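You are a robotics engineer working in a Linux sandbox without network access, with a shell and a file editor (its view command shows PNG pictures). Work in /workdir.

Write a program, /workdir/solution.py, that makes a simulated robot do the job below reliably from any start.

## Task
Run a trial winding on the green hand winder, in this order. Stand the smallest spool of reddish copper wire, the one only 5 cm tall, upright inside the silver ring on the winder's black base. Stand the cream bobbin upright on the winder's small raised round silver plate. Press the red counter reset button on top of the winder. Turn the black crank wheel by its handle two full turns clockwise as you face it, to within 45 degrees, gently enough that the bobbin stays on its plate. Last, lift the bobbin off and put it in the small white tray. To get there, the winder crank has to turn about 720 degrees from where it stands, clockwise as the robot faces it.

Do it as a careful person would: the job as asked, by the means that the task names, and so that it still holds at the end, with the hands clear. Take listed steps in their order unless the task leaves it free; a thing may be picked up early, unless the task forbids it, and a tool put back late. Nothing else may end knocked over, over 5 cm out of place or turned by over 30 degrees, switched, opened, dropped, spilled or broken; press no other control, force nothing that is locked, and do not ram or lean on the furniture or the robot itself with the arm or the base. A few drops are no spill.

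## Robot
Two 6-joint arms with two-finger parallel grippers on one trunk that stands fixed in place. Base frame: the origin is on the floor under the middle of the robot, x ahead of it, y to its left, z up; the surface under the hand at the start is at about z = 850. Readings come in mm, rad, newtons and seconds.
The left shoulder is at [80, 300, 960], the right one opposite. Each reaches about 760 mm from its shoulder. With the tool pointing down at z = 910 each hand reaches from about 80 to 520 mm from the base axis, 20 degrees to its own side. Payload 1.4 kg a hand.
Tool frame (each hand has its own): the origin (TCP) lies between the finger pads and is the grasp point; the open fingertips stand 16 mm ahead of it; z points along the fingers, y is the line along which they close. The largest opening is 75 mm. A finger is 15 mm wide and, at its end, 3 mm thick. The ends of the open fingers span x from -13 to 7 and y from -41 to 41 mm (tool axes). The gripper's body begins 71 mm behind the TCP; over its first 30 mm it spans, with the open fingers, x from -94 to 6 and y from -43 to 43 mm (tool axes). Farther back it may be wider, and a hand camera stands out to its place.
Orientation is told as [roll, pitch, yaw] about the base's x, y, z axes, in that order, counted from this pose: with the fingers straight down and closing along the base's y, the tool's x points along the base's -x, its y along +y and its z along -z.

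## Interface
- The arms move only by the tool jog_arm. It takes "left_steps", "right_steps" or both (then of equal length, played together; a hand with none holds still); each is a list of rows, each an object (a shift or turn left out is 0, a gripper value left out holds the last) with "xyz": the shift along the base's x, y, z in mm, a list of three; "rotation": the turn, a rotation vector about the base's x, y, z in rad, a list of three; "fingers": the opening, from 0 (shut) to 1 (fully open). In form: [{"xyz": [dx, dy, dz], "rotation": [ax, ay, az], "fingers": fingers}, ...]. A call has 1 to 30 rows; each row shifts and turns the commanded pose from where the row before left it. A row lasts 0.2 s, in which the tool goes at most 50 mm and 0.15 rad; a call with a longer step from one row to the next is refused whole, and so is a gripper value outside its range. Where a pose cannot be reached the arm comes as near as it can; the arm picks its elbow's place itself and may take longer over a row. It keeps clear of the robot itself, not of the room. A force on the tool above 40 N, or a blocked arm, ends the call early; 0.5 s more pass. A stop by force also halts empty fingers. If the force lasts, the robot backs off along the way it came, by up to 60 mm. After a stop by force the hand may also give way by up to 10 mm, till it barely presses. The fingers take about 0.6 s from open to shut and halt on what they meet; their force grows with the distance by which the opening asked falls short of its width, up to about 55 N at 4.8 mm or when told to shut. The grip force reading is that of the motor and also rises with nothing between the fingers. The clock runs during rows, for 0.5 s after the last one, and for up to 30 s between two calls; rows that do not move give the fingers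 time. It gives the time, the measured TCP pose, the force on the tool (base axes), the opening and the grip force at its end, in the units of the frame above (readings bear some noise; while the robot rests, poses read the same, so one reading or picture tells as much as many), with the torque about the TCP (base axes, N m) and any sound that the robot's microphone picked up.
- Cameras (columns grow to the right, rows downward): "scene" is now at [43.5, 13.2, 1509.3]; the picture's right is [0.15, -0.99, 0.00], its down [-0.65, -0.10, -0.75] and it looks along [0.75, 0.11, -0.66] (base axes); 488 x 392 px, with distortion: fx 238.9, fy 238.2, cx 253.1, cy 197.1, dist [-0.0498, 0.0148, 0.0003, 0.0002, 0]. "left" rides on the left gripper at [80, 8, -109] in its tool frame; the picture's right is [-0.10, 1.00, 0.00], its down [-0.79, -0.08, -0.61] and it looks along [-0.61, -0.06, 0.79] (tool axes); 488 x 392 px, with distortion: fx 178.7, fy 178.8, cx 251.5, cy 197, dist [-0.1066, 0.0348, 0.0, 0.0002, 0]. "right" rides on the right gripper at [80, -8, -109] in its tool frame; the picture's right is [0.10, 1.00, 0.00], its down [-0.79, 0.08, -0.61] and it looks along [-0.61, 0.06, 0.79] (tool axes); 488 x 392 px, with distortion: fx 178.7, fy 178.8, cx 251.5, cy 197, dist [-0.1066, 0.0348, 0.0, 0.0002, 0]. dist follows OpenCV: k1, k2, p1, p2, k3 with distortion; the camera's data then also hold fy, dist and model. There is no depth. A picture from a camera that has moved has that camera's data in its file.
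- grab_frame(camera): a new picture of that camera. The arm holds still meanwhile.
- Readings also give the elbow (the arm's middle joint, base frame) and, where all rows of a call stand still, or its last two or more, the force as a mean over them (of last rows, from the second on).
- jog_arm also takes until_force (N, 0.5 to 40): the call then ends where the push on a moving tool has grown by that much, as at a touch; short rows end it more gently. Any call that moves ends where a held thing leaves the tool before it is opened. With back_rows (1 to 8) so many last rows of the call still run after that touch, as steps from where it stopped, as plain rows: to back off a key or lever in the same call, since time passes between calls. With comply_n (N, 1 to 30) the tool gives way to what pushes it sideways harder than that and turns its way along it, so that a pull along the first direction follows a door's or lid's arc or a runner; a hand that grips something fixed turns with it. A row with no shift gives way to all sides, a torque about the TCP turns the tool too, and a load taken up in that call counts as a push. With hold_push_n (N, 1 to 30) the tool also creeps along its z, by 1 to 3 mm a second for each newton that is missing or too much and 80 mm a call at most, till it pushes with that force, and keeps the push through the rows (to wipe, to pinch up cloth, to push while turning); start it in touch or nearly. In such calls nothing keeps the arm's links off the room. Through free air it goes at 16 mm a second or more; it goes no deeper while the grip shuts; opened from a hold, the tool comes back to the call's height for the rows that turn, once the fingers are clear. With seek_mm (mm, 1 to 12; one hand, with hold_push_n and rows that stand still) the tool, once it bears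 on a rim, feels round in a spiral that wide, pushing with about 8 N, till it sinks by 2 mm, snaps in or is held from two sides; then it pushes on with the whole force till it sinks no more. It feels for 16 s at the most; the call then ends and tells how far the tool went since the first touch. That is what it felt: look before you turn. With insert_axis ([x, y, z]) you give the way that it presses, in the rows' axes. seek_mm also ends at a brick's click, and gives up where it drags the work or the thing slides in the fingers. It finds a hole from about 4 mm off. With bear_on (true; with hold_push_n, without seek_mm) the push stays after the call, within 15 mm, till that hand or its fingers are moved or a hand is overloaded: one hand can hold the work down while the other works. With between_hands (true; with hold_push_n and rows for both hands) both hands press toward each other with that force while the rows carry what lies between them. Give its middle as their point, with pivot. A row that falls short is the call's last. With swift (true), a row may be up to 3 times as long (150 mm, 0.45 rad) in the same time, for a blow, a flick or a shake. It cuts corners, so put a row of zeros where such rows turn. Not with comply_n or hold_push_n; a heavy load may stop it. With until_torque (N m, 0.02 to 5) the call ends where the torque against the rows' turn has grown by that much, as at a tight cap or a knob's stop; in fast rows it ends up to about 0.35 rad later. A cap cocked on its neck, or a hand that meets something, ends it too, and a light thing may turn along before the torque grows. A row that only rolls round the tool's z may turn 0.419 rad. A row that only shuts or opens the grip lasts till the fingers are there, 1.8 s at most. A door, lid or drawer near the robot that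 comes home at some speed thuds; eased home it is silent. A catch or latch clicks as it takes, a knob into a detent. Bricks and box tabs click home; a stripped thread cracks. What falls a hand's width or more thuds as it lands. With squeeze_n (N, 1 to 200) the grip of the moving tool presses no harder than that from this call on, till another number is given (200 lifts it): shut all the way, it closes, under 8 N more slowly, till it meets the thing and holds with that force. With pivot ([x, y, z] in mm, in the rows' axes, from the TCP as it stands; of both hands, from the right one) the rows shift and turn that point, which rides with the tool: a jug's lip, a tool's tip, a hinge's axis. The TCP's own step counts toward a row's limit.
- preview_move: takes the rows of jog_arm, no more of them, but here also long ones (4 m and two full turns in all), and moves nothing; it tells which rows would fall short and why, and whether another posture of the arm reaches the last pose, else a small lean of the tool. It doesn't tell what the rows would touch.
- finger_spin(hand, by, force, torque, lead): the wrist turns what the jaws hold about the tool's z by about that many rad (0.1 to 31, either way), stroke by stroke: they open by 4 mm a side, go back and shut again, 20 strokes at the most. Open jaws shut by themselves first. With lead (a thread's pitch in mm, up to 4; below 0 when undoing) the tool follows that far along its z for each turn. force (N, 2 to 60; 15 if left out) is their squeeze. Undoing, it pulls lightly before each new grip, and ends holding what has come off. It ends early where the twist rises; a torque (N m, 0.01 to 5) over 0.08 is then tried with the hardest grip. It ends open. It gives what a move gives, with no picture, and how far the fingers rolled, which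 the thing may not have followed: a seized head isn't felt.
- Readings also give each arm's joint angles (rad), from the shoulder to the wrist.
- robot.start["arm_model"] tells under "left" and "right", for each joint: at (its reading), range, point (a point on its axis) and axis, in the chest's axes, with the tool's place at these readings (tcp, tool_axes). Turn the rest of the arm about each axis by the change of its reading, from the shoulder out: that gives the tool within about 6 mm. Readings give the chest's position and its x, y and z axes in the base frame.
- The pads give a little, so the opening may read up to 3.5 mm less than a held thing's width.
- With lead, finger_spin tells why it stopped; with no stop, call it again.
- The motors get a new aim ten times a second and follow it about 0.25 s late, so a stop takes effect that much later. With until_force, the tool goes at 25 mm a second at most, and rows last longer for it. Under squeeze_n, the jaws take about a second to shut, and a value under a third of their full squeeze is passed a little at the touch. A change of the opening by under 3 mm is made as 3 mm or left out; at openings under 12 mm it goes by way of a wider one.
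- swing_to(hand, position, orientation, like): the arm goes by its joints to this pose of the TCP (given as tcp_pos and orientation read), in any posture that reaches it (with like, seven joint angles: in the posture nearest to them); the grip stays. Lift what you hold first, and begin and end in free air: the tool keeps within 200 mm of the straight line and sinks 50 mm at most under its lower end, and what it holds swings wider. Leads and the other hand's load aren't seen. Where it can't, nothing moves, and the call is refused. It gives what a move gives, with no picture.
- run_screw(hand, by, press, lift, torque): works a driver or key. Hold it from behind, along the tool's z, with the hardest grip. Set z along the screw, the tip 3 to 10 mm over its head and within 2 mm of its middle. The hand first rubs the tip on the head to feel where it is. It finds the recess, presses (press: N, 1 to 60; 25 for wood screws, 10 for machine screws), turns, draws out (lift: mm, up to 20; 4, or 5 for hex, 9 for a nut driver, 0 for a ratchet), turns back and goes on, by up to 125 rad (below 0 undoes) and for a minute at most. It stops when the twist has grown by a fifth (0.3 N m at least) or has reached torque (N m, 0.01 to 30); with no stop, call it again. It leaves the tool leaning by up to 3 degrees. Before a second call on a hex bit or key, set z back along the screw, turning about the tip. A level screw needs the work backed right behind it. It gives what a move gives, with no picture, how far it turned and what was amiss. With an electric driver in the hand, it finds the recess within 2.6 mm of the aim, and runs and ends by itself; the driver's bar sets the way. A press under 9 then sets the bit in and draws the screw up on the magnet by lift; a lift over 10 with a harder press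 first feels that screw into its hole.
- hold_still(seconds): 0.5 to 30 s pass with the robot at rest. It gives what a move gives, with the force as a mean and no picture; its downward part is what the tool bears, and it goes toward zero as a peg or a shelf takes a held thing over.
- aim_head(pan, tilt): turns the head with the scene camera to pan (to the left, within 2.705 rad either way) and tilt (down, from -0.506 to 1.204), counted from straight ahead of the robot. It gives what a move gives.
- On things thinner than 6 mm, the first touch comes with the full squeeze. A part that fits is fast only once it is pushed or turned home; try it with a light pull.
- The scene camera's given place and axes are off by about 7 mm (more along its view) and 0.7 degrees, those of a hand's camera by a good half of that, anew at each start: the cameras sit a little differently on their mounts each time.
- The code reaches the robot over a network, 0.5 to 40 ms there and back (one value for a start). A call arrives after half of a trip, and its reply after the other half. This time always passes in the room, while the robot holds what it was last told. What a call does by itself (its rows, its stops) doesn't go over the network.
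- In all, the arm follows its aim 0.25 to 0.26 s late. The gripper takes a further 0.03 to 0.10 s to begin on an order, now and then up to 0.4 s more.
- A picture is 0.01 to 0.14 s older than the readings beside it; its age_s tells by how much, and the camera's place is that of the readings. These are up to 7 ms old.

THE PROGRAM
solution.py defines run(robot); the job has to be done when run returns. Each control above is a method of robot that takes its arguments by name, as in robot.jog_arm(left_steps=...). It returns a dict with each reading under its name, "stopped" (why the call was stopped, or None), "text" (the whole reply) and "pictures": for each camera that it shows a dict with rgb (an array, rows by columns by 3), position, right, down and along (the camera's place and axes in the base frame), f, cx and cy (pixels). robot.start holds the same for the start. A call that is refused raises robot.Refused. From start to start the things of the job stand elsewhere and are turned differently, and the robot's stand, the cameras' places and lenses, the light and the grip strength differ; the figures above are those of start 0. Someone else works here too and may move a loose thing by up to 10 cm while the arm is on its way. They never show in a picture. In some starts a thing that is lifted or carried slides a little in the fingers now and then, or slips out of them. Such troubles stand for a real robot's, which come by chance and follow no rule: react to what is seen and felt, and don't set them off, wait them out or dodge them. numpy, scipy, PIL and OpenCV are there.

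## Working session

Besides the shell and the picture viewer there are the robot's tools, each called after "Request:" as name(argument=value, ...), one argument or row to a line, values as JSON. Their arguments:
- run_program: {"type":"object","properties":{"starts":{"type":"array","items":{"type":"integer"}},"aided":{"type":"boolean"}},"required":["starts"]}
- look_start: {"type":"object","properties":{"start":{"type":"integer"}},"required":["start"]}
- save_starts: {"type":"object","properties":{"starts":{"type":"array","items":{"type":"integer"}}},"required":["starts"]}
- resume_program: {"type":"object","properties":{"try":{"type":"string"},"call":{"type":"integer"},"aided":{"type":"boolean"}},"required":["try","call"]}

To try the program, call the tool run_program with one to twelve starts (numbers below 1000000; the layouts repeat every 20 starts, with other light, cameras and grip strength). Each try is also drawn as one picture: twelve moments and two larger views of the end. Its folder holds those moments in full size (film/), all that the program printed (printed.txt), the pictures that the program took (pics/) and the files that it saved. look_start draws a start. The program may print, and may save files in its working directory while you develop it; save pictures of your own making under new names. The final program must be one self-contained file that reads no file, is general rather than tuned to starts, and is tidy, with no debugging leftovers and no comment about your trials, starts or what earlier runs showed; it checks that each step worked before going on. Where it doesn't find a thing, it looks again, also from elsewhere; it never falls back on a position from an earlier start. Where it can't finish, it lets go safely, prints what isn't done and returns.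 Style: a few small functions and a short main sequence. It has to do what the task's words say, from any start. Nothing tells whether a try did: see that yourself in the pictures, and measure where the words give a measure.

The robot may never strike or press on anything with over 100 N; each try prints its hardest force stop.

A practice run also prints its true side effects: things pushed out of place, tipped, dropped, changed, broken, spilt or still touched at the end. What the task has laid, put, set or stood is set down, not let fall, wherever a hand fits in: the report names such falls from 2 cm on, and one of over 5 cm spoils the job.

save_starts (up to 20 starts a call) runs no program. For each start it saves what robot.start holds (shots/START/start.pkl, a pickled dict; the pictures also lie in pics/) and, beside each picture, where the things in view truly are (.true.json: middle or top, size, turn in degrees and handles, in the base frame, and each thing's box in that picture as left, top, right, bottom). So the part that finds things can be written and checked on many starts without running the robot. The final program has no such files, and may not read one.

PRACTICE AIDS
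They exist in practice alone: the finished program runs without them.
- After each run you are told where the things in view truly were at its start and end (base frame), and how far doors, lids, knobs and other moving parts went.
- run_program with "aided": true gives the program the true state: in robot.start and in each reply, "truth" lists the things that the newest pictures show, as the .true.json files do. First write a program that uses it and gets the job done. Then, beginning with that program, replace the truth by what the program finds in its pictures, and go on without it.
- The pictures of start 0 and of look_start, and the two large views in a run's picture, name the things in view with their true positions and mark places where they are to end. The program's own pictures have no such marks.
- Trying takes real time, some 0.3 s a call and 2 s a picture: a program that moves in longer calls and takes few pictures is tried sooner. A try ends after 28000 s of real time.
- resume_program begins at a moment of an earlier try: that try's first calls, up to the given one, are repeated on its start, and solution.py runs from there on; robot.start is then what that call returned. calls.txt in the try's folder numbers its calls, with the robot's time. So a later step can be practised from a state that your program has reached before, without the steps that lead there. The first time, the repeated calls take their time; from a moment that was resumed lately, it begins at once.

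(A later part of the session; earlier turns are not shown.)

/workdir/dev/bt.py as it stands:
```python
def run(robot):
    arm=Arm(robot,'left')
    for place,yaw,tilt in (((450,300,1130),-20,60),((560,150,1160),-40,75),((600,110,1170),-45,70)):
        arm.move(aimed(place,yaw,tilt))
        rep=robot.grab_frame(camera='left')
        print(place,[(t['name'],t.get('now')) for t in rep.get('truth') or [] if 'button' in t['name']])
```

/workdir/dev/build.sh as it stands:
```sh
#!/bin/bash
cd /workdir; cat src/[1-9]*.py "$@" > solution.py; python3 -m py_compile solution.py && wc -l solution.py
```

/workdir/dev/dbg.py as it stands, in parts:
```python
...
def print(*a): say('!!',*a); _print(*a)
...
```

Request:
resume_program(
  try="037_start81",
  call=98,
  aided=true,
)

```text
start 81: the program ran to its end; ended at 148 s after 6 calls; force stops 0; side effects: winder reset is still touched; picture: runs/040_start81/film.png
truly, at the start (base frame, mm): copper wire spool middle [523.0, -299.0, 875.0], turned 26.0 degrees; spool stand top [690.0, -285.0, 862.0], turned -90.0 degrees; coil bobbin middle [501.0, -165.0, 872.0], turned 121.0 degrees; winder plate top [680.0, -120.0, 912.0], turned -90.0 degrees; winder crank middle [572.0, 44.0, 945.0], turned to 0.0 degrees (shut 0.0, open 360.0); counting tray middle [349.0, -147.0, 867.0], turned 93.0 degrees; winding card middle [460.0, 360.0, 850.0], its own corners [[350.0, 426.0, 850.0], [360.0, 279.0, 850.0], [570.0, 294.0, 850.0], [560.0, 441.0, 850.0]], 100% lying open; damp stator middle [500.0, -812.0, 886.0], turned -90.0 degrees; bobbins drawer middle [499.0, -800.0, 708.0], slid to 0.0 (shut 0.0, open 390.0); wedges drawer middle [499.0, -800.0, 573.0], slid to 0.0 (shut 0.0, open 390.0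); stator middle [500.0, -962.0, 886.0], turned -90.0 degrees
truly, at the end (base frame, mm): copper wire spool middle [692.0, -283.0, 887.0], turned 27.0 degrees; coil bobbin middle [684.0, -119.0, 934.0], turned 136.0 degrees; counter reset button middle [650.0, -5.0, 1044.0], slid to 3.5 (shut 0.0, open 4.0); winder crank middle [572.0, 44.0, 945.0], turned to -0.1 degrees (shut 0.0, open 360.0); counting tray middle [349.0, -147.0, 867.0], turned 93.0 degrees; winding card middle [460.0, 360.0, 850.0], its own corners [[350.0, 426.0, 850.0], [360.0, 279.0, 850.0], [570.0, 294.0, 850.0], [560.0, 441.0, 850.0]], 100% lying open
truly, parts that move: winder crank turns from 0 (shut) to 360 (open) degrees: 0 at the start, -0.1 to 0 on the way, -0.1 at the end; bobbins drawer slides from 0 (shut) to 390 (open) mm: 0 at the start, 0 to 0 on the way, 0 at the end; wedges drawer slides from 0 (shut) to 390 (open) mm: 0 at the start, 0 to 0 on the way, 0 at the end; drying oven start button slides from 0 (shut) to 4 (open) mm: -0 at the start, -0 to -0 on the way, -0 at the end; oven dial turns from 0 (shut) to 120 (open) degrees: 0 at the start, 0 to 0 on the way, 0 at the end; drying oven switch turns from 0 (shut) to 90 (open) degrees: 0 at the start, 0 to 0 on the way, 0 at the end; counter reset button slides from 0 (shut) to 4 (open) mm: 3.5 at the start, 3.5 to 3.5 on the way, 3.5 at the end
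(450, 300, 1130) []
(560, 150, 1160) [('counter reset button', 3.5)]
(600, 110, 1170) [('counter reset button', 3.5)]
```

```bash
cd /workdir; rm dev/bt.py; dev/build.sh dev/dbg.py
```

```text
1588 solution.py
```

Request:
run_program(
  starts=[86,73,79],
  aided=true,
)

```text
start 86: the program ran to its end; ended at 469 s after 267 calls; force stops 0; side effects: none; picture: runs/041_start86/film.png
truly, at the start (base frame, mm): copper wire spool middle [538.0, -212.0, 875.0], turned -108.0 degrees; spool stand top [690.0, -185.0, 862.0], turned -90.0 degrees; coil bobbin middle [419.0, 84.0, 872.0], turned 72.0 degrees; winder plate top [680.0, -20.0, 912.0], turned -90.0 degrees; winder crank middle [572.0, 144.0, 945.0], turned to 0.0 degrees (shut 0.0, open 360.0); counting tray middle [374.0, -62.0, 867.0], turned 110.0 degrees; winding card middle [460.0, 460.0, 850.0], its own corners [[350.0, 526.0, 850.0], [360.0, 379.0, 850.0], [570.0, 394.0, 850.0], [560.0, 541.0, 850.0]], 100% lying open; damp stator middle [500.0, -649.0, 886.0], turned -90.0 degrees; winding spindle middle [680.0, -20.0, 908.0], turned to 0.0 degrees (shut 0.0, open 360.0)
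truly, at the end (base frame, mm): copper wire spool middle [691.0, -186.0, 887.0], turned -113.0 degrees; spool stand top [690.0, -185.0, 862.0], turned -90.0 degrees; coil bobbin middle [375.0, -64.0, 877.0], turned 55.0 degrees; winder plate top [680.0, -20.0, 912.0], turned -112.0 degrees; winder crank middle [572.0, 144.0, 945.0], turned to 717.2 degrees (shut 0.0, open 360.0); counting tray middle [374.0, -62.0, 867.0], turned 110.0 degrees; winding card middle [460.0, 460.0, 850.0], its own corners [[350.0, 526.0, 850.0], [360.0, 379.0, 850.0], [570.0, 394.0, 850.0], [560.0, 541.0, 850.0]], 100% lying open; damp stator middle [500.0, -649.0, 886.0], turned -90.0 degrees; stator middle [500.0, -799.0, 886.0], turned -90.0 degrees; bobbins drawer middle [499.0, -700.0, 708.0], slid to 0.0 (shut 0.0, open 390.0)
truly, parts that move: winder crank turns from 0 (shut) to 360 (open) degrees: 0 at the start, 0 to 717.2 on the way, 717.2 at the end; winding spindle turns from 0 (shut) to 360 (open) degrees: 0 at the start, 0 to 5737.5 on the way, 5737.5 at the end; bobbins drawer slides from 0 (shut) to 390 (open) mm: 0 at the start, 0 to 0 on the way, 0 at the end; counter reset button slides from 0 (shut) to 4 (open) mm: -0 at the start, -0 to 3.5 on the way, -0 at the end
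Trouble: the spool is not where it was

start 73: the program ran to its end; ended at 525 s after 289 calls; force stops 0; side effects: none; picture: runs/041_start73/film.png
truly, at the start (base frame, mm): copper wire spool middle [506.0, -305.0, 875.0], turned -116.0 degrees; spool stand top [690.0, -85.0, 862.0], turned -90.0 degrees; coil bobbin middle [469.0, 7.0, 872.0], turned 112.0 degrees; winder plate top [680.0, 80.0, 912.0], turned -90.0 degrees; winder crank middle [572.0, 244.0, 945.0], turned to 0.0 degrees (shut 0.0, open 360.0); counting tray middle [441.0, -128.0, 867.0], turned 178.0 degrees; bobbins drawer middle [499.0, -600.0, 708.0], slid to 0.0 (shut 0.0, open 390.0); damp stator middle [500.0, -729.0, 886.0], turned -90.0 degrees; winding card middle [460.0, 560.0, 850.0], its own corners [[350.0, 626.0, 850.0], [360.0, 479.0, 850.0], [570.0, 494.0, 850.0], [560.0, 641.0, 850.0]], 100% lying open; winding spindle middle [680.0, 80.0, 908.0], turned to 0.0 degrees (shut 0.0, open 360.0); wedges drawer middle [499.0, -600.0, 573.0], slid to 0.0 (shut 0.0, open 390.0); stator middle [500.0, -879.0, 886.0], turned -90.0 degrees
truly, at the end (base frame, mm): copper wire spool middle [691.0, -83.0, 887.0], turned -86.0 degrees; spool stand top [690.0, -85.0, 862.0], turned -90.0 degrees; coil bobbin middle [443.0, -127.0, 877.0], turned 40.0 degrees; winder plate top [680.0, 80.0, 912.0], turned -113.0 degrees; winder crank middle [572.0, 244.0, 945.0], turned to 717.2 degrees (shut 0.0, open 360.0); counting tray middle [441.0, -128.0, 867.0], turned 178.0 degrees; winding card middle [460.0, 560.0, 850.0], its own corners [[350.0, 626.0, 850.0], [360.0, 479.0, 850.0], [570.0, 494.0, 850.0], [560.0, 641.0, 850.0]], 100% lying open; damp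 stator middle [500.0, -729.0, 886.0], turned -90.0 degrees; bobbins drawer middle [499.0, -600.0, 708.0], slid to 0.0 (shut 0.0, open 390.0)
truly, parts that move: winder crank turns from 0 (shut) to 360 (open) degrees: 0 at the start, 0 to 717.2 on the way, 717.2 at the end; bobbins drawer slides from 0 (shut) to 390 (open) mm: 0 at the start, 0 to 0 on the way, 0 at the end; winding spindle turns from 0 (shut) to 360 (open) degrees: 0 at the start, 0 to 5737.4 on the way, 5737.4 at the end; wedges drawer slides from 0 (shut) to 390 (open) mm: 0 at the start, 0 to 0 on the way, 0 at the end; counter reset button slides from 0 (shut) to 4 (open) mm: -0 at the start, -0 to 3.5 on the way, -0 at the end
Trouble: stopped in row 5 (right hand): the held thing left the tool; the commanded pose is now the measured one

start 79: the program ran to its end; ended at 483 s after 268 calls; force stops 0; side effects: none; picture: runs/041_start79/film.png
truly, at the start (base frame, mm): copper wire spool middle [550.0, -301.0, 875.0], turned 176.0 degrees; spool stand top [690.0, -135.0, 862.0], turned -90.0 degrees; coil bobbin middle [394.0, -36.0, 872.0], turned -97.0 degrees; winder plate top [680.0, 30.0, 912.0], turned -90.0 degrees; counter reset button middle [650.0, 145.0, 1047.0], slid to -0.0 (shut 0.0, open 4.0); winder crank middle [572.0, 194.0, 945.0], turned to 0.0 degrees (shut 0.0, open 360.0); counting tray middle [394.0, -238.0, 867.0], turned 127.0 degrees; winding card middle [460.0, 510.0, 850.0], its own corners [[350.0, 576.0, 850.0], [360.0, 429.0, 850.0], [570.0, 444.0, 850.0], [560.0, 591.0, 850.0]], 100% lying open; bobbins drawer middle [499.0, -650.0, 708.0], slid to 0.0 (shut 0.0, open 390.0); damp stator middle [500.0, -762.0, 886.0],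 turned -90.0 degrees; wedges drawer middle [499.0, -650.0, 573.0], slid to 0.0 (shut 0.0, open 390.0); winding spindle middle [680.0, 30.0, 908.0], turned to 0.0 degrees (shut 0.0, open 360.0); stator middle [500.0, -912.0, 886.0], turned -90.0 degrees
truly, at the end (base frame, mm): copper wire spool middle [692.0, -135.0, 887.0], turned 172.0 degrees; spool stand top [690.0, -135.0, 862.0], turned -90.0 degrees; coil bobbin middle [397.0, -243.0, 877.0], turned 133.0 degrees; winder plate top [680.0, 30.0, 912.0], turned -110.0 degrees; counter reset button middle [650.0, 145.0, 1047.0], slid to -0.0 (shut 0.0, open 4.0); winder crank middle [572.0, 194.0, 945.0], turned to 717.5 degrees (shut 0.0, open 360.0); counting tray middle [394.0, -238.0, 867.0], turned 127.0 degrees; winding card middle [460.0, 510.0, 850.0], its own corners [[350.0, 576.0, 850.0], [360.0, 429.0, 850.0], [570.0, 444.0, 850.0], [560.0, 591.0, 850.0]], 100% lying open; damp stator middle [500.0, -762.0, 886.0], turned -90.0 degrees; bobbins drawer middle [499.0, -650.0, 708.0], slid to 0.0 (shut 0.0, open 390.0)
truly, parts that move: counter reset button slides from 0 (shut) to 4 (open) mm: -0 at the start, -0 to 3.5 on the way, -0 at the end; winder crank turns from 0 (shut) to 360 (open) degrees: 0 at the start, 0 to 717.6 on the way, 717.5 at the end; bobbins drawer slides from 0 (shut) to 390 (open) mm: 0 at the start, 0 to 0 on the way, 0 at the end; wedges drawer slides from 0 (shut) to 390 (open) mm: 0 at the start, 0 to 0 on the way, 0 at the end; winding spindle turns from 0 (shut) to 360 (open) degrees: 0 at the start, 0 to 5740.4 on the way, 5740.4 at the end
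```

```bash
cd /workdir; cat > dev/sheet.py <<'E'
import sys,glob
from PIL import Image,ImageDraw
run=sys.argv[1]; fs=[glob.glob(f'runs/{run}/pics/{int(n):03d}_*.png')[0] for n in sys.argv[2:]]
W=Image.new('RGB',(488*min(3,len(fs)),392*((len(fs)+2)//3)))
for i,f in enumerate(fs):
    im=Image.open(f).convert('RGB'); ImageDraw.Draw(im).text((4,4),f.split('/')[-1],fill=(255,255,0)); W.paste(im,(488*(i%3),392*(i//3)))
W.save('dev/a.png')
E
python3 dev/sheet.py 037_start86 69 75 79 94 99 107; for s in 73 79; do ls runs/037_start$s/pics | grep png | tr '\n' ' '; echo; done
```

```text
000_left.png 000_right.png 000_scene.png 006_scene.png 011_right.png 015_right.png 017_right.png 022_scene.png 024_right.png 027_right.png 031_right.png 037_right.png 042_right.png 046_right.png 048_right.png 056_right.png 063_left.png 066_left.png 068_left.png 073_scene.png 075_left.png 082_scene.png 087_right.png 096_scene.png 098_left.png 101_left.png 104_left.png 110_left.png 113_left.png 117_left.png 120_left.png 122_left.png 130_left.png 135_left.png 138_left.png 141_left.png 144_left.png 148_left.png 151_left.png 154_left.png 163_right.png 165_right.png 172_left.png 175_left.png 266_right.png 268_right.png 274_left.png 278_scene.png 280_left.png 283_left.png 286_left.png 291_left.png 294_left.png 298_left.png 300_left.png 303_left.png 305_left.png 312_left.png 318_right.png 
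000_left.png 000_right.png 000_scene.png 006_scene.png 011_right.png 015_right.png 017_right.png 022_scene.png 024_right.png 027_right.png 031_right.png 042_scene.png 045_right.png 050_scene.png 052_right.png 055_right.png 059_right.png 070_scene.png 073_right.png 078_scene.png 080_right.png 083_right.png 087_right.png 093_right.png 097_right.png 100_right.png 102_right.png 110_right.png 115_scene.png 117_right.png 120_right.png 123_right.png 129_right.png 134_right.png 138_right.png 141_right.png 149_right.png 155_left.png 159_left.png 161_left.png 166_left.png 171_left.png 174_left.png 177_left.png 181_left.png 184_left.png 187_left.png 196_right.png 198_right.png 205_left.png 208_left.png 300_right.png 302_right.png 310_scene.png 312_left.png 315_left.png 318_left.png 323_left.png 327_left.png 331_left.png 333_left.png 336_left.png 338_left.png 345_left.png 351_right.png 
```

View /workdir/dev/a.png

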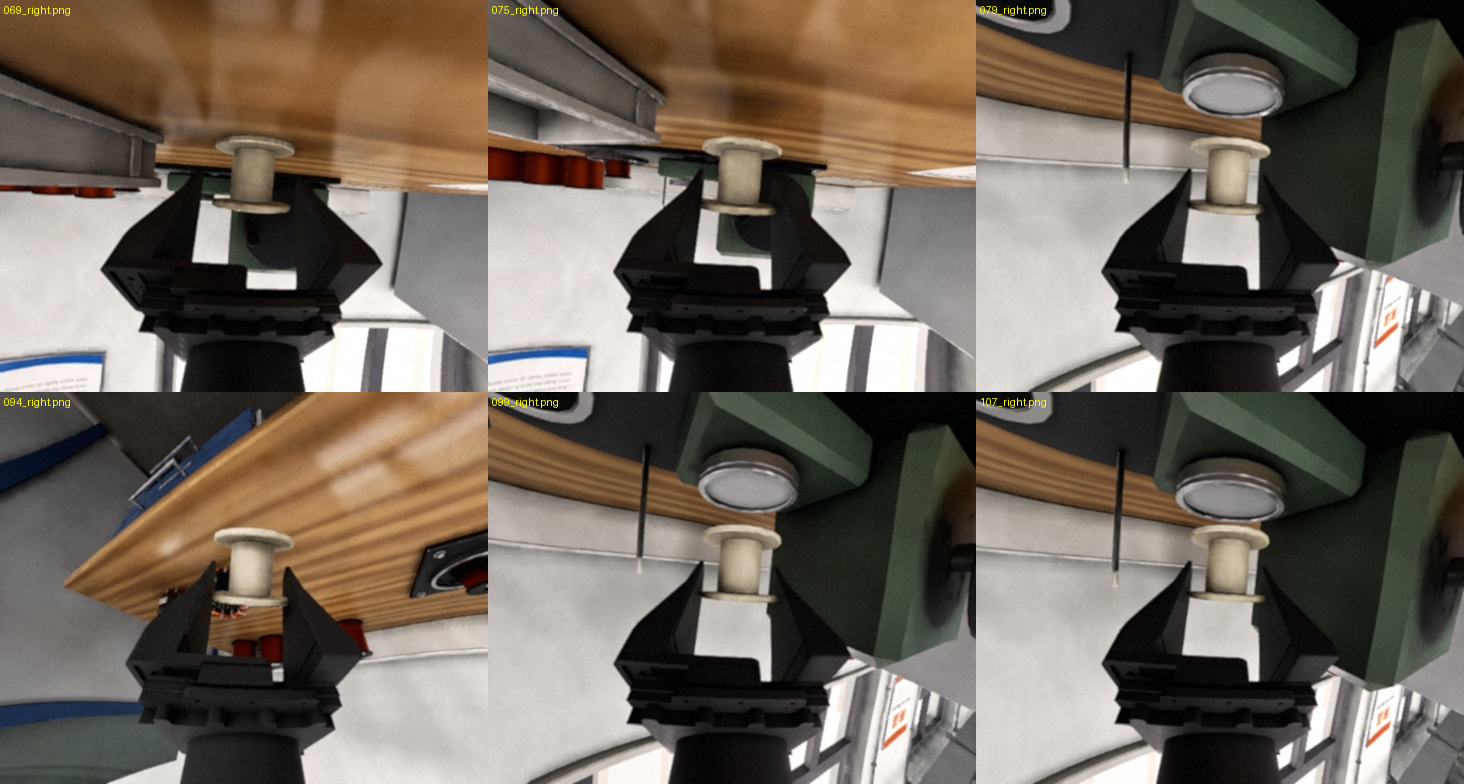

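```bash
cd /workdir; for d in runs/041_*; do echo "== $d"; grep -E "!!|STOP|REACH|settle" $d/log.txt | cut -c1-200; done; echo; cat runs/02[89]_*/log.txt runs/03[25]_*/log.txt | grep -E "settle 5" | cut -c1-120 | sed 's/^[^s]*settle/settle/' | sort | head -60; ls -d runs/02[89]_* runs/03[25]_* | wc -l
```

```text
== runs/041_start73
[29 50s] STOP stopped in row 5 (right hand): the held thing left the tool; the commanded pose is now the measured one
[29 50s] !! Trouble: stopped in row 5 (right hand): the held thing left the tool; the commanded pose is now the measured one
== runs/041_start79
== runs/041_start86
[20 36s] !! Trouble: the spool is not where it was

[102 159s]    settle 5 1.5 7.25 [-0.9 -0.8 -1. ] [0.2 0.3 0.2]
[105 178s]    settle 5 1.5 6 [0.2 1.3 2.6] [-0.1 -0.2  0. ]
[201 354s]    settle 5 3 4 [-0.2 -1.   4.3] [-0.1 -0.4 -0. ]
[71 107s]    settle 5 1.5 7.25 [-0.1 -0.2 -5.3] [-0.1  0.3  0.1]
[71 109s]    settle 5 1.5 7.25 [3.4 0.4 4.2] [ 0.5 -1.2 -0.1]
[98 160s]    settle 5 1.5 6 [-2.5  0.7 -2.7] [ 0.3  0.7 -0.1]
27
```

```bash
cd /workdir; cat > solution.py <<'E'
def run(robot):
    s=robot.start; print(s['right_joint angles'], s['right_tcp_pos'], s['right_orientation'], s['right_force'], s['stopped'], [l for l in s['text'].split('\n') if 'reach' in l])
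E
```

```text
(no output)
```

Request:
resume_program(
  try="037_start86",
  call=67,
)

```text
start 86: the program ran to its end; ended at 105 s after 0 calls; force stops 0; side effects: bobbin is still touched; picture: runs/042_start86/film.png
truly, at the start (base frame, mm): copper wire spool middle [538.0, -212.0, 875.0], turned -108.0 degrees; spool stand top [690.0, -185.0, 862.0], turned -90.0 degrees; coil bobbin middle [419.0, 84.0, 872.0], turned 72.0 degrees; winder plate top [680.0, -20.0, 912.0], turned -90.0 degrees; winder crank middle [572.0, 144.0, 945.0], turned to 0.0 degrees (shut 0.0, open 360.0); counting tray middle [374.0, -62.0, 867.0], turned 110.0 degrees; winding card middle [460.0, 460.0, 850.0], its own corners [[350.0, 526.0, 850.0], [360.0, 379.0, 850.0], [570.0, 394.0, 850.0], [560.0, 541.0, 850.0]], 100% lying open; damp stator middle [500.0, -649.0, 886.0], turned -90.0 degrees; winding spindle middle [680.0, -20.0, 908.0], turned to 0.0 degrees (shut 0.0, open 360.0)
truly, at the end (base frame, mm): copper wire spool middle [691.0, -185.0, 887.0], turned -107.0 degrees; spool stand top [690.0, -185.0, 862.0], turned -90.0 degrees; coil bobbin middle [679.0, -19.0, 953.0], turned 97.0 degrees; winder plate top [680.0, -20.0, 912.0], turned -90.0 degrees; counter reset button middle [650.0, 95.0, 1047.0], slid to -0.0 (shut 0.0, open 4.0); winder crank middle [572.0, 144.0, 945.0], turned to 0.0 degrees (shut 0.0, open 360.0); counting tray middle [374.0, -62.0, 867.0], turned 110.0 degrees; winding spindle middle [680.0, -20.0, 908.0], turned to 0.0 degrees (shut 0.0, open 360.0); winding card middle [460.0, 460.0, 850.0], its own corners [[350.0, 526.0, 850.0], [360.0, 379.0, 850.0], [570.0, 394.0, 850.0], [560.0, 541.0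, 850.0]], 100% lying open
truly, parts that move: winder crank turns from 0 (shut) to 360 (open) degrees: 0 at the start, 0 to 0 on the way, 0 at the end; winding spindle turns from 0 (shut) to 360 (open) degrees: 0 at the start, 0 to 0 on the way, 0 at the end; bobbins drawer slides from 0 (shut) to 390 (open) mm: 0 at the start, 0 to 0 on the way, 0 at the end; counter reset button slides from 0 (shut) to 4 (open) mm: -0 at the start, -0 to -0 on the way, -0 at the end
[0.45, 0.956, 0.0, 0.784, 0.305, 1.613, -0.063] [677.3, -12.9, 980.7] [-0.164, -1.089, 0.587] [-10.1, -5.5, -2.0] None []
```

Request:
resume_program(
  try="037_start86",
  call=68,
)

```text
start 86: the program ran to its end; ended at 106 s after 0 calls; force stops 0; side effects: bobbin is still touched; picture: runs/043_start86/film.png
truly, at the start (base frame, mm): copper wire spool middle [538.0, -212.0, 875.0], turned -108.0 degrees; spool stand top [690.0, -185.0, 862.0], turned -90.0 degrees; coil bobbin middle [419.0, 84.0, 872.0], turned 72.0 degrees; winder plate top [680.0, -20.0, 912.0], turned -90.0 degrees; winder crank middle [572.0, 144.0, 945.0], turned to 0.0 degrees (shut 0.0, open 360.0); counting tray middle [374.0, -62.0, 867.0], turned 110.0 degrees; winding card middle [460.0, 460.0, 850.0], its own corners [[350.0, 526.0, 850.0], [360.0, 379.0, 850.0], [570.0, 394.0, 850.0], [560.0, 541.0, 850.0]], 100% lying open; damp stator middle [500.0, -649.0, 886.0], turned -90.0 degrees; winding spindle middle [680.0, -20.0, 908.0], turned to 0.0 degrees (shut 0.0, open 360.0)
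truly, at the end (base frame, mm): coil bobbin middle [675.0, -21.0, 943.0], turned 97.0 degrees; winder plate top [680.0, -20.0, 912.0], turned -90.0 degrees; winder crank middle [572.0, 144.0, 945.0], turned to 0.0 degrees (shut 0.0, open 360.0); counting tray middle [374.0, -62.0, 867.0], turned 110.0 degrees; winding spindle middle [680.0, -20.0, 908.0], turned to 0.0 degrees (shut 0.0, open 360.0); winding card middle [460.0, 460.0, 850.0], its own corners [[350.0, 526.0, 850.0], [360.0, 379.0, 850.0], [570.0, 394.0, 850.0], [560.0, 541.0, 850.0]], 100% lying open
truly, parts that move: winder crank turns from 0 (shut) to 360 (open) degrees: 0 at the start, 0 to 0 on the way, 0 at the end; winding spindle turns from 0 (shut) to 360 (open) degrees: 0 at the start, 0 to 0 on the way, 0 at the end
[0.445, 0.96, 0.0, 0.799, 0.318, 1.607, -0.077] [675.3, -17.6, 970.1] [-0.174, -1.058, 0.602] [5.1, 2.6, 1.7] None []
```

Request:
resume_program(
  try="037_start86",
  call=69,
)

```text
start 86: the program ran to its end; ended at 107 s after 0 calls; force stops 0; side effects: bobbin is still touched; picture: runs/044_start86/film.png
truly, at the start (base frame, mm): copper wire spool middle [538.0, -212.0, 875.0], turned -108.0 degrees; spool stand top [690.0, -185.0, 862.0], turned -90.0 degrees; coil bobbin middle [419.0, 84.0, 872.0], turned 72.0 degrees; winder plate top [680.0, -20.0, 912.0], turned -90.0 degrees; winder crank middle [572.0, 144.0, 945.0], turned to 0.0 degrees (shut 0.0, open 360.0); counting tray middle [374.0, -62.0, 867.0], turned 110.0 degrees; winding card middle [460.0, 460.0, 850.0], its own corners [[350.0, 526.0, 850.0], [360.0, 379.0, 850.0], [570.0, 394.0, 850.0], [560.0, 541.0, 850.0]], 100% lying open; damp stator middle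 [500.0, -649.0, 886.0], turned -90.0 degrees; winding spindle middle [680.0, -20.0, 908.0], turned to 0.0 degrees (shut 0.0, open 360.0)
truly, at the end (base frame, mm): coil bobbin middle [680.0, -19.0, 951.0], turned 97.0 degrees; winder plate top [680.0, -20.0, 912.0], turned -90.0 degrees; winder crank middle [572.0, 144.0, 945.0], turned to 0.0 degrees (shut 0.0, open 360.0); counting tray middle [374.0, -62.0, 867.0], turned 110.0 degrees; winding spindle middle [680.0, -20.0, 908.0], turned to 0.0 degrees (shut 0.0, open 360.0); winding card middle [460.0, 460.0, 850.0], its own corners [[350.0, 526.0, 850.0], [360.0, 379.0, 850.0], [570.0, 394.0, 850.0], [560.0, 541.0, 850.0]], 100% lying open
truly, parts that move: winder crank turns from 0 (shut) to 360 (open) degrees: 0 at the start, 0 to 0 on the way, 0 at the end; winding spindle turns from 0 (shut) to 360 (open) degrees: 0 at the start, 0 to 0 on the way, 0 at the end
[0.449, 0.96, 0.0, 0.789, 0.297, 1.613, -0.073] [678.4, -13.5, 978.5] [-0.183, -1.087, 0.607] [-8.7, -4.6, -2.5] None []
```

Request:
resume_program(
  try="037_start86",
  call=70,
)

```text
start 86: the program ran to its end; ended at 107 s after 0 calls; force stops 0; side effects: bobbin is still touched; picture: runs/045_start86/film.png
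truly, at the start (base frame, mm): copper wire spool middle [538.0, -212.0, 875.0], turned -108.0 degrees; spool stand top [690.0, -185.0, 862.0], turned -90.0 degrees; coil bobbin middle [419.0, 84.0, 872.0], turned 72.0 degrees; winder plate top [680.0, -20.0, 912.0], turned -90.0 degrees; winder crank middle [572.0, 144.0, 945.0], turned to 0.0 degrees (shut 0.0, open 360.0); counting tray middle [374.0, -62.0, 867.0], turned 110.0 degrees; winding card middle [460.0, 460.0, 850.0], its own corners [[350.0, 526.0, 850.0], [360.0, 379.0, 850.0], [570.0, 394.0, 850.0], [560.0, 541.0, 850.0]], 100% lying open; damp stator middle [500.0, -649.0, 886.0], turned -90.0 degrees; winding spindle middle [680.0, -20.0, 908.0], turned to 0.0 degrees (shut 0.0, open 360.0)
truly, at the end (base frame, mm): coil bobbin middle [675.0, -21.0, 944.0], turned 97.0 degrees; winder plate top [680.0, -20.0, 912.0], turned -90.0 degrees; winder crank middle [572.0, 144.0, 945.0], turned to 0.0 degrees (shut 0.0, open 360.0); counting tray middle [374.0, -62.0, 867.0], turned 110.0 degrees; winding spindle middle [680.0, -20.0, 908.0], turned to 0.0 degrees (shut 0.0, open 360.0); winding card middle [460.0, 460.0, 850.0], its own corners [[350.0, 526.0, 850.0], [360.0, 379.0, 850.0], [570.0, 394.0, 850.0], [560.0, 541.0, 850.0]], 100% lying open
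truly, parts that move: winder crank turns from 0 (shut) to 360 (open) degrees: 0 at the start, 0 to 0 on the way, 0 at the end; winding spindle turns from 0 (shut) to 360 (open) degrees: 0 at the start, 0 to 0 on the way, 0 at the end
[0.445, 0.956, 0.0, 0.796, 0.323, 1.606, -0.07] [674.6, -17.3, 972.1] [-0.16, -1.058, 0.588] [-3.7, -1.8, -2.8] None []
```

Request:
resume_program(
  try="037_start86",
  call=71,
)

```text
start 86: the program ran to its end; ended at 108 s after 0 calls; force stops 0; side effects: bobbin is still touched; picture: runs/046_start86/film.png
truly, at the start (base frame, mm): copper wire spool middle [538.0, -212.0, 875.0], turned -108.0 degrees; spool stand top [690.0, -185.0, 862.0], turned -90.0 degrees; coil bobbin middle [419.0, 84.0, 872.0], turned 72.0 degrees; winder plate top [680.0, -20.0, 912.0], turned -90.0 degrees; winder crank middle [572.0, 144.0, 945.0], turned to 0.0 degrees (shut 0.0, open 360.0); counting tray middle [374.0, -62.0, 867.0], turned 110.0 degrees; winding card middle [460.0, 460.0, 850.0], its own corners [[350.0, 526.0, 850.0], [360.0, 379.0, 850.0], [570.0, 394.0, 850.0], [560.0, 541.0, 850.0]], 100% lying open; damp stator middle [500.0, -649.0, 886.0], turned -90.0 degrees; winding spindle middle [680.0, -20.0, 908.0], turned to 0.0 degrees (shut 0.0, open 360.0)
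truly, at the end (base frame, mm): copper wire spool middle [691.0, -185.0, 887.0], turned -107.0 degrees; coil bobbin middle [684.0, -17.0, 967.0], turned 97.0 degrees; winder plate top [680.0, -20.0, 912.0], turned -90.0 degrees; counter reset button middle [650.0, 95.0, 1047.0], slid to -0.0 (shut 0.0, open 4.0); winder crank middle [572.0, 144.0, 945.0], turned to 0.0 degrees (shut 0.0, open 360.0); counting tray middle [374.0, -62.0, 867.0], turned 110.0 degrees; winding spindle middle [680.0, -20.0, 908.0], turned to 0.0 degrees (shut 0.0, open 360.0); winding card middle [460.0, 460.0, 850.0], its own corners [[350.0, 526.0, 850.0], [360.0, 379.0, 850.0], [570.0, 394.0, 850.0], [560.0, 541.0, 850.0]], 100% lying open
truly, parts that move: winder crank turns from 0 (shut) to 360 (open) degrees: 0 at the start, 0 to 0 on the way, 0 at the end; winding spindle turns from 0 (shut) to 360 (open) degrees: 0 at the start, 0 to 0 on the way, 0 at the end; counter reset button slides from 0 (shut) to 4 (open) mm: -0 at the start, -0 to -0 on the way, -0 at the end
[0.449, 0.955, 0.0, 0.757, 0.297, 1.611, -0.068] [682.0, -12.1, 995.3] [-0.181, -1.124, 0.604] [-4.9, -2.7, -2.2] None []
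```

```bash
cd /workdir; python3 dev/sheet.py 037_start73 6 73 75 82 87 98; cp dev/a.png dev/b.png; python3 dev/sheet.py 037_start79 31 42 45 59 70 73
```

```text
(no output)
```

View /workdir/dev/b.png

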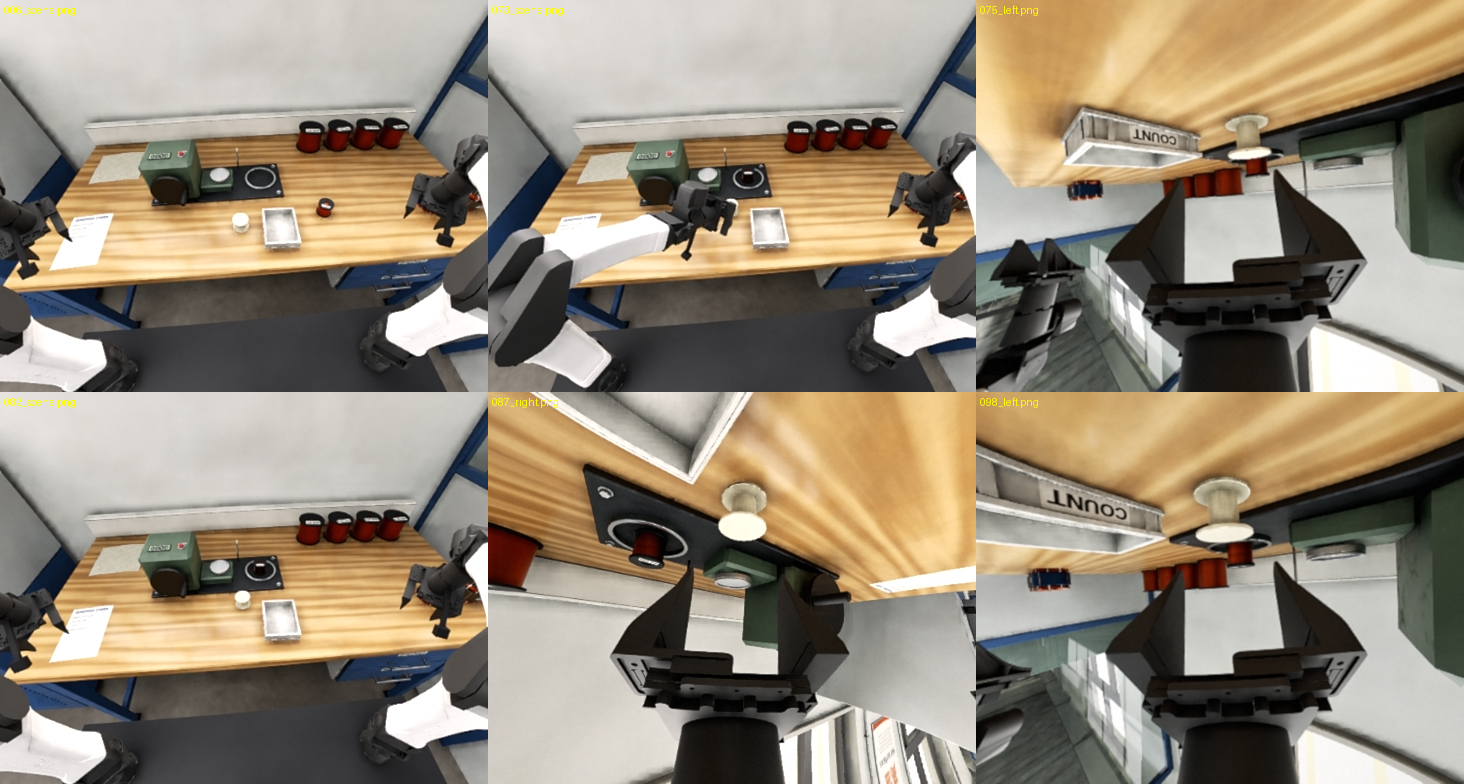

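View /workdir/dev/a.png

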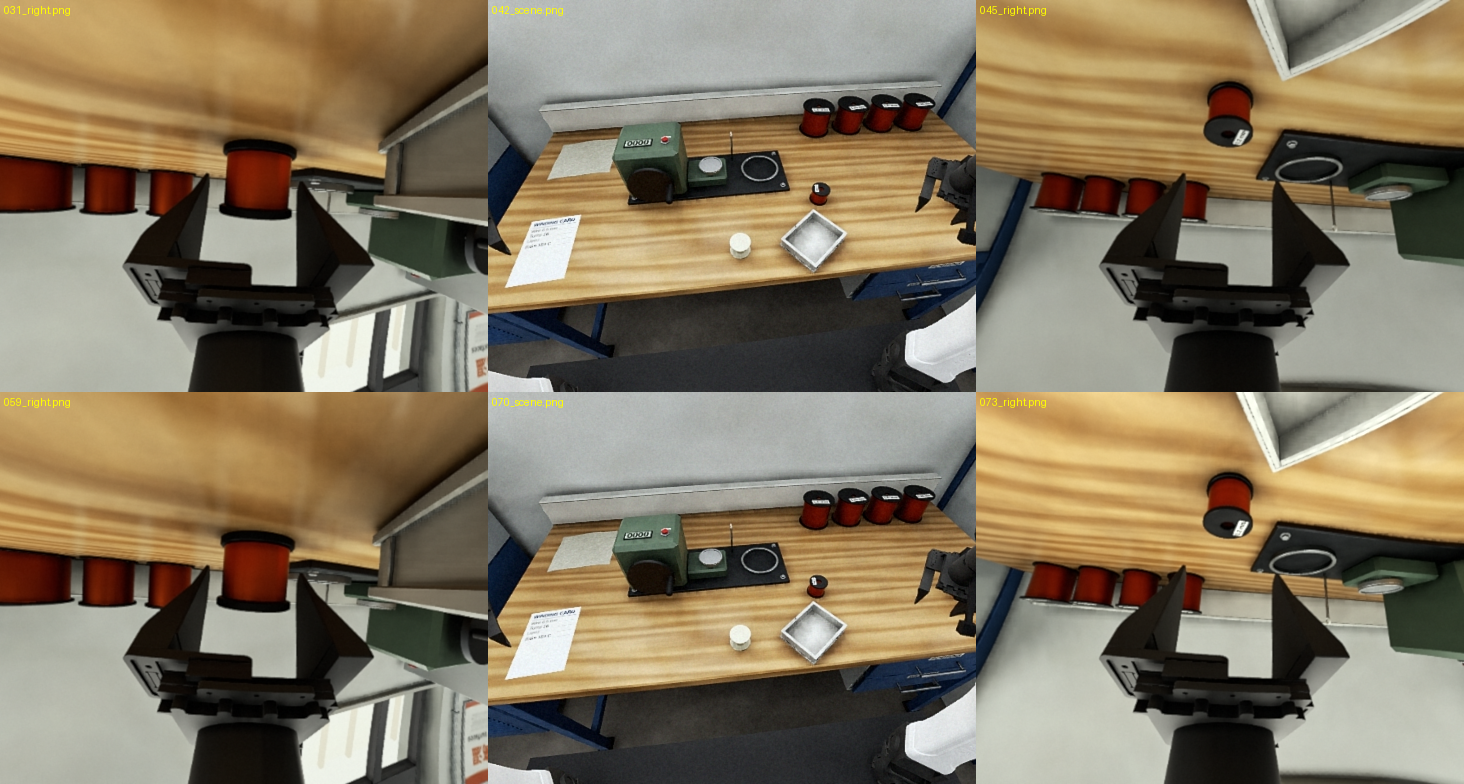

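```bash
cd /workdir; dev/build.sh; cmp solution.py dev/clean_037.py && echo same
```

```text
1470 solution.py
same
```

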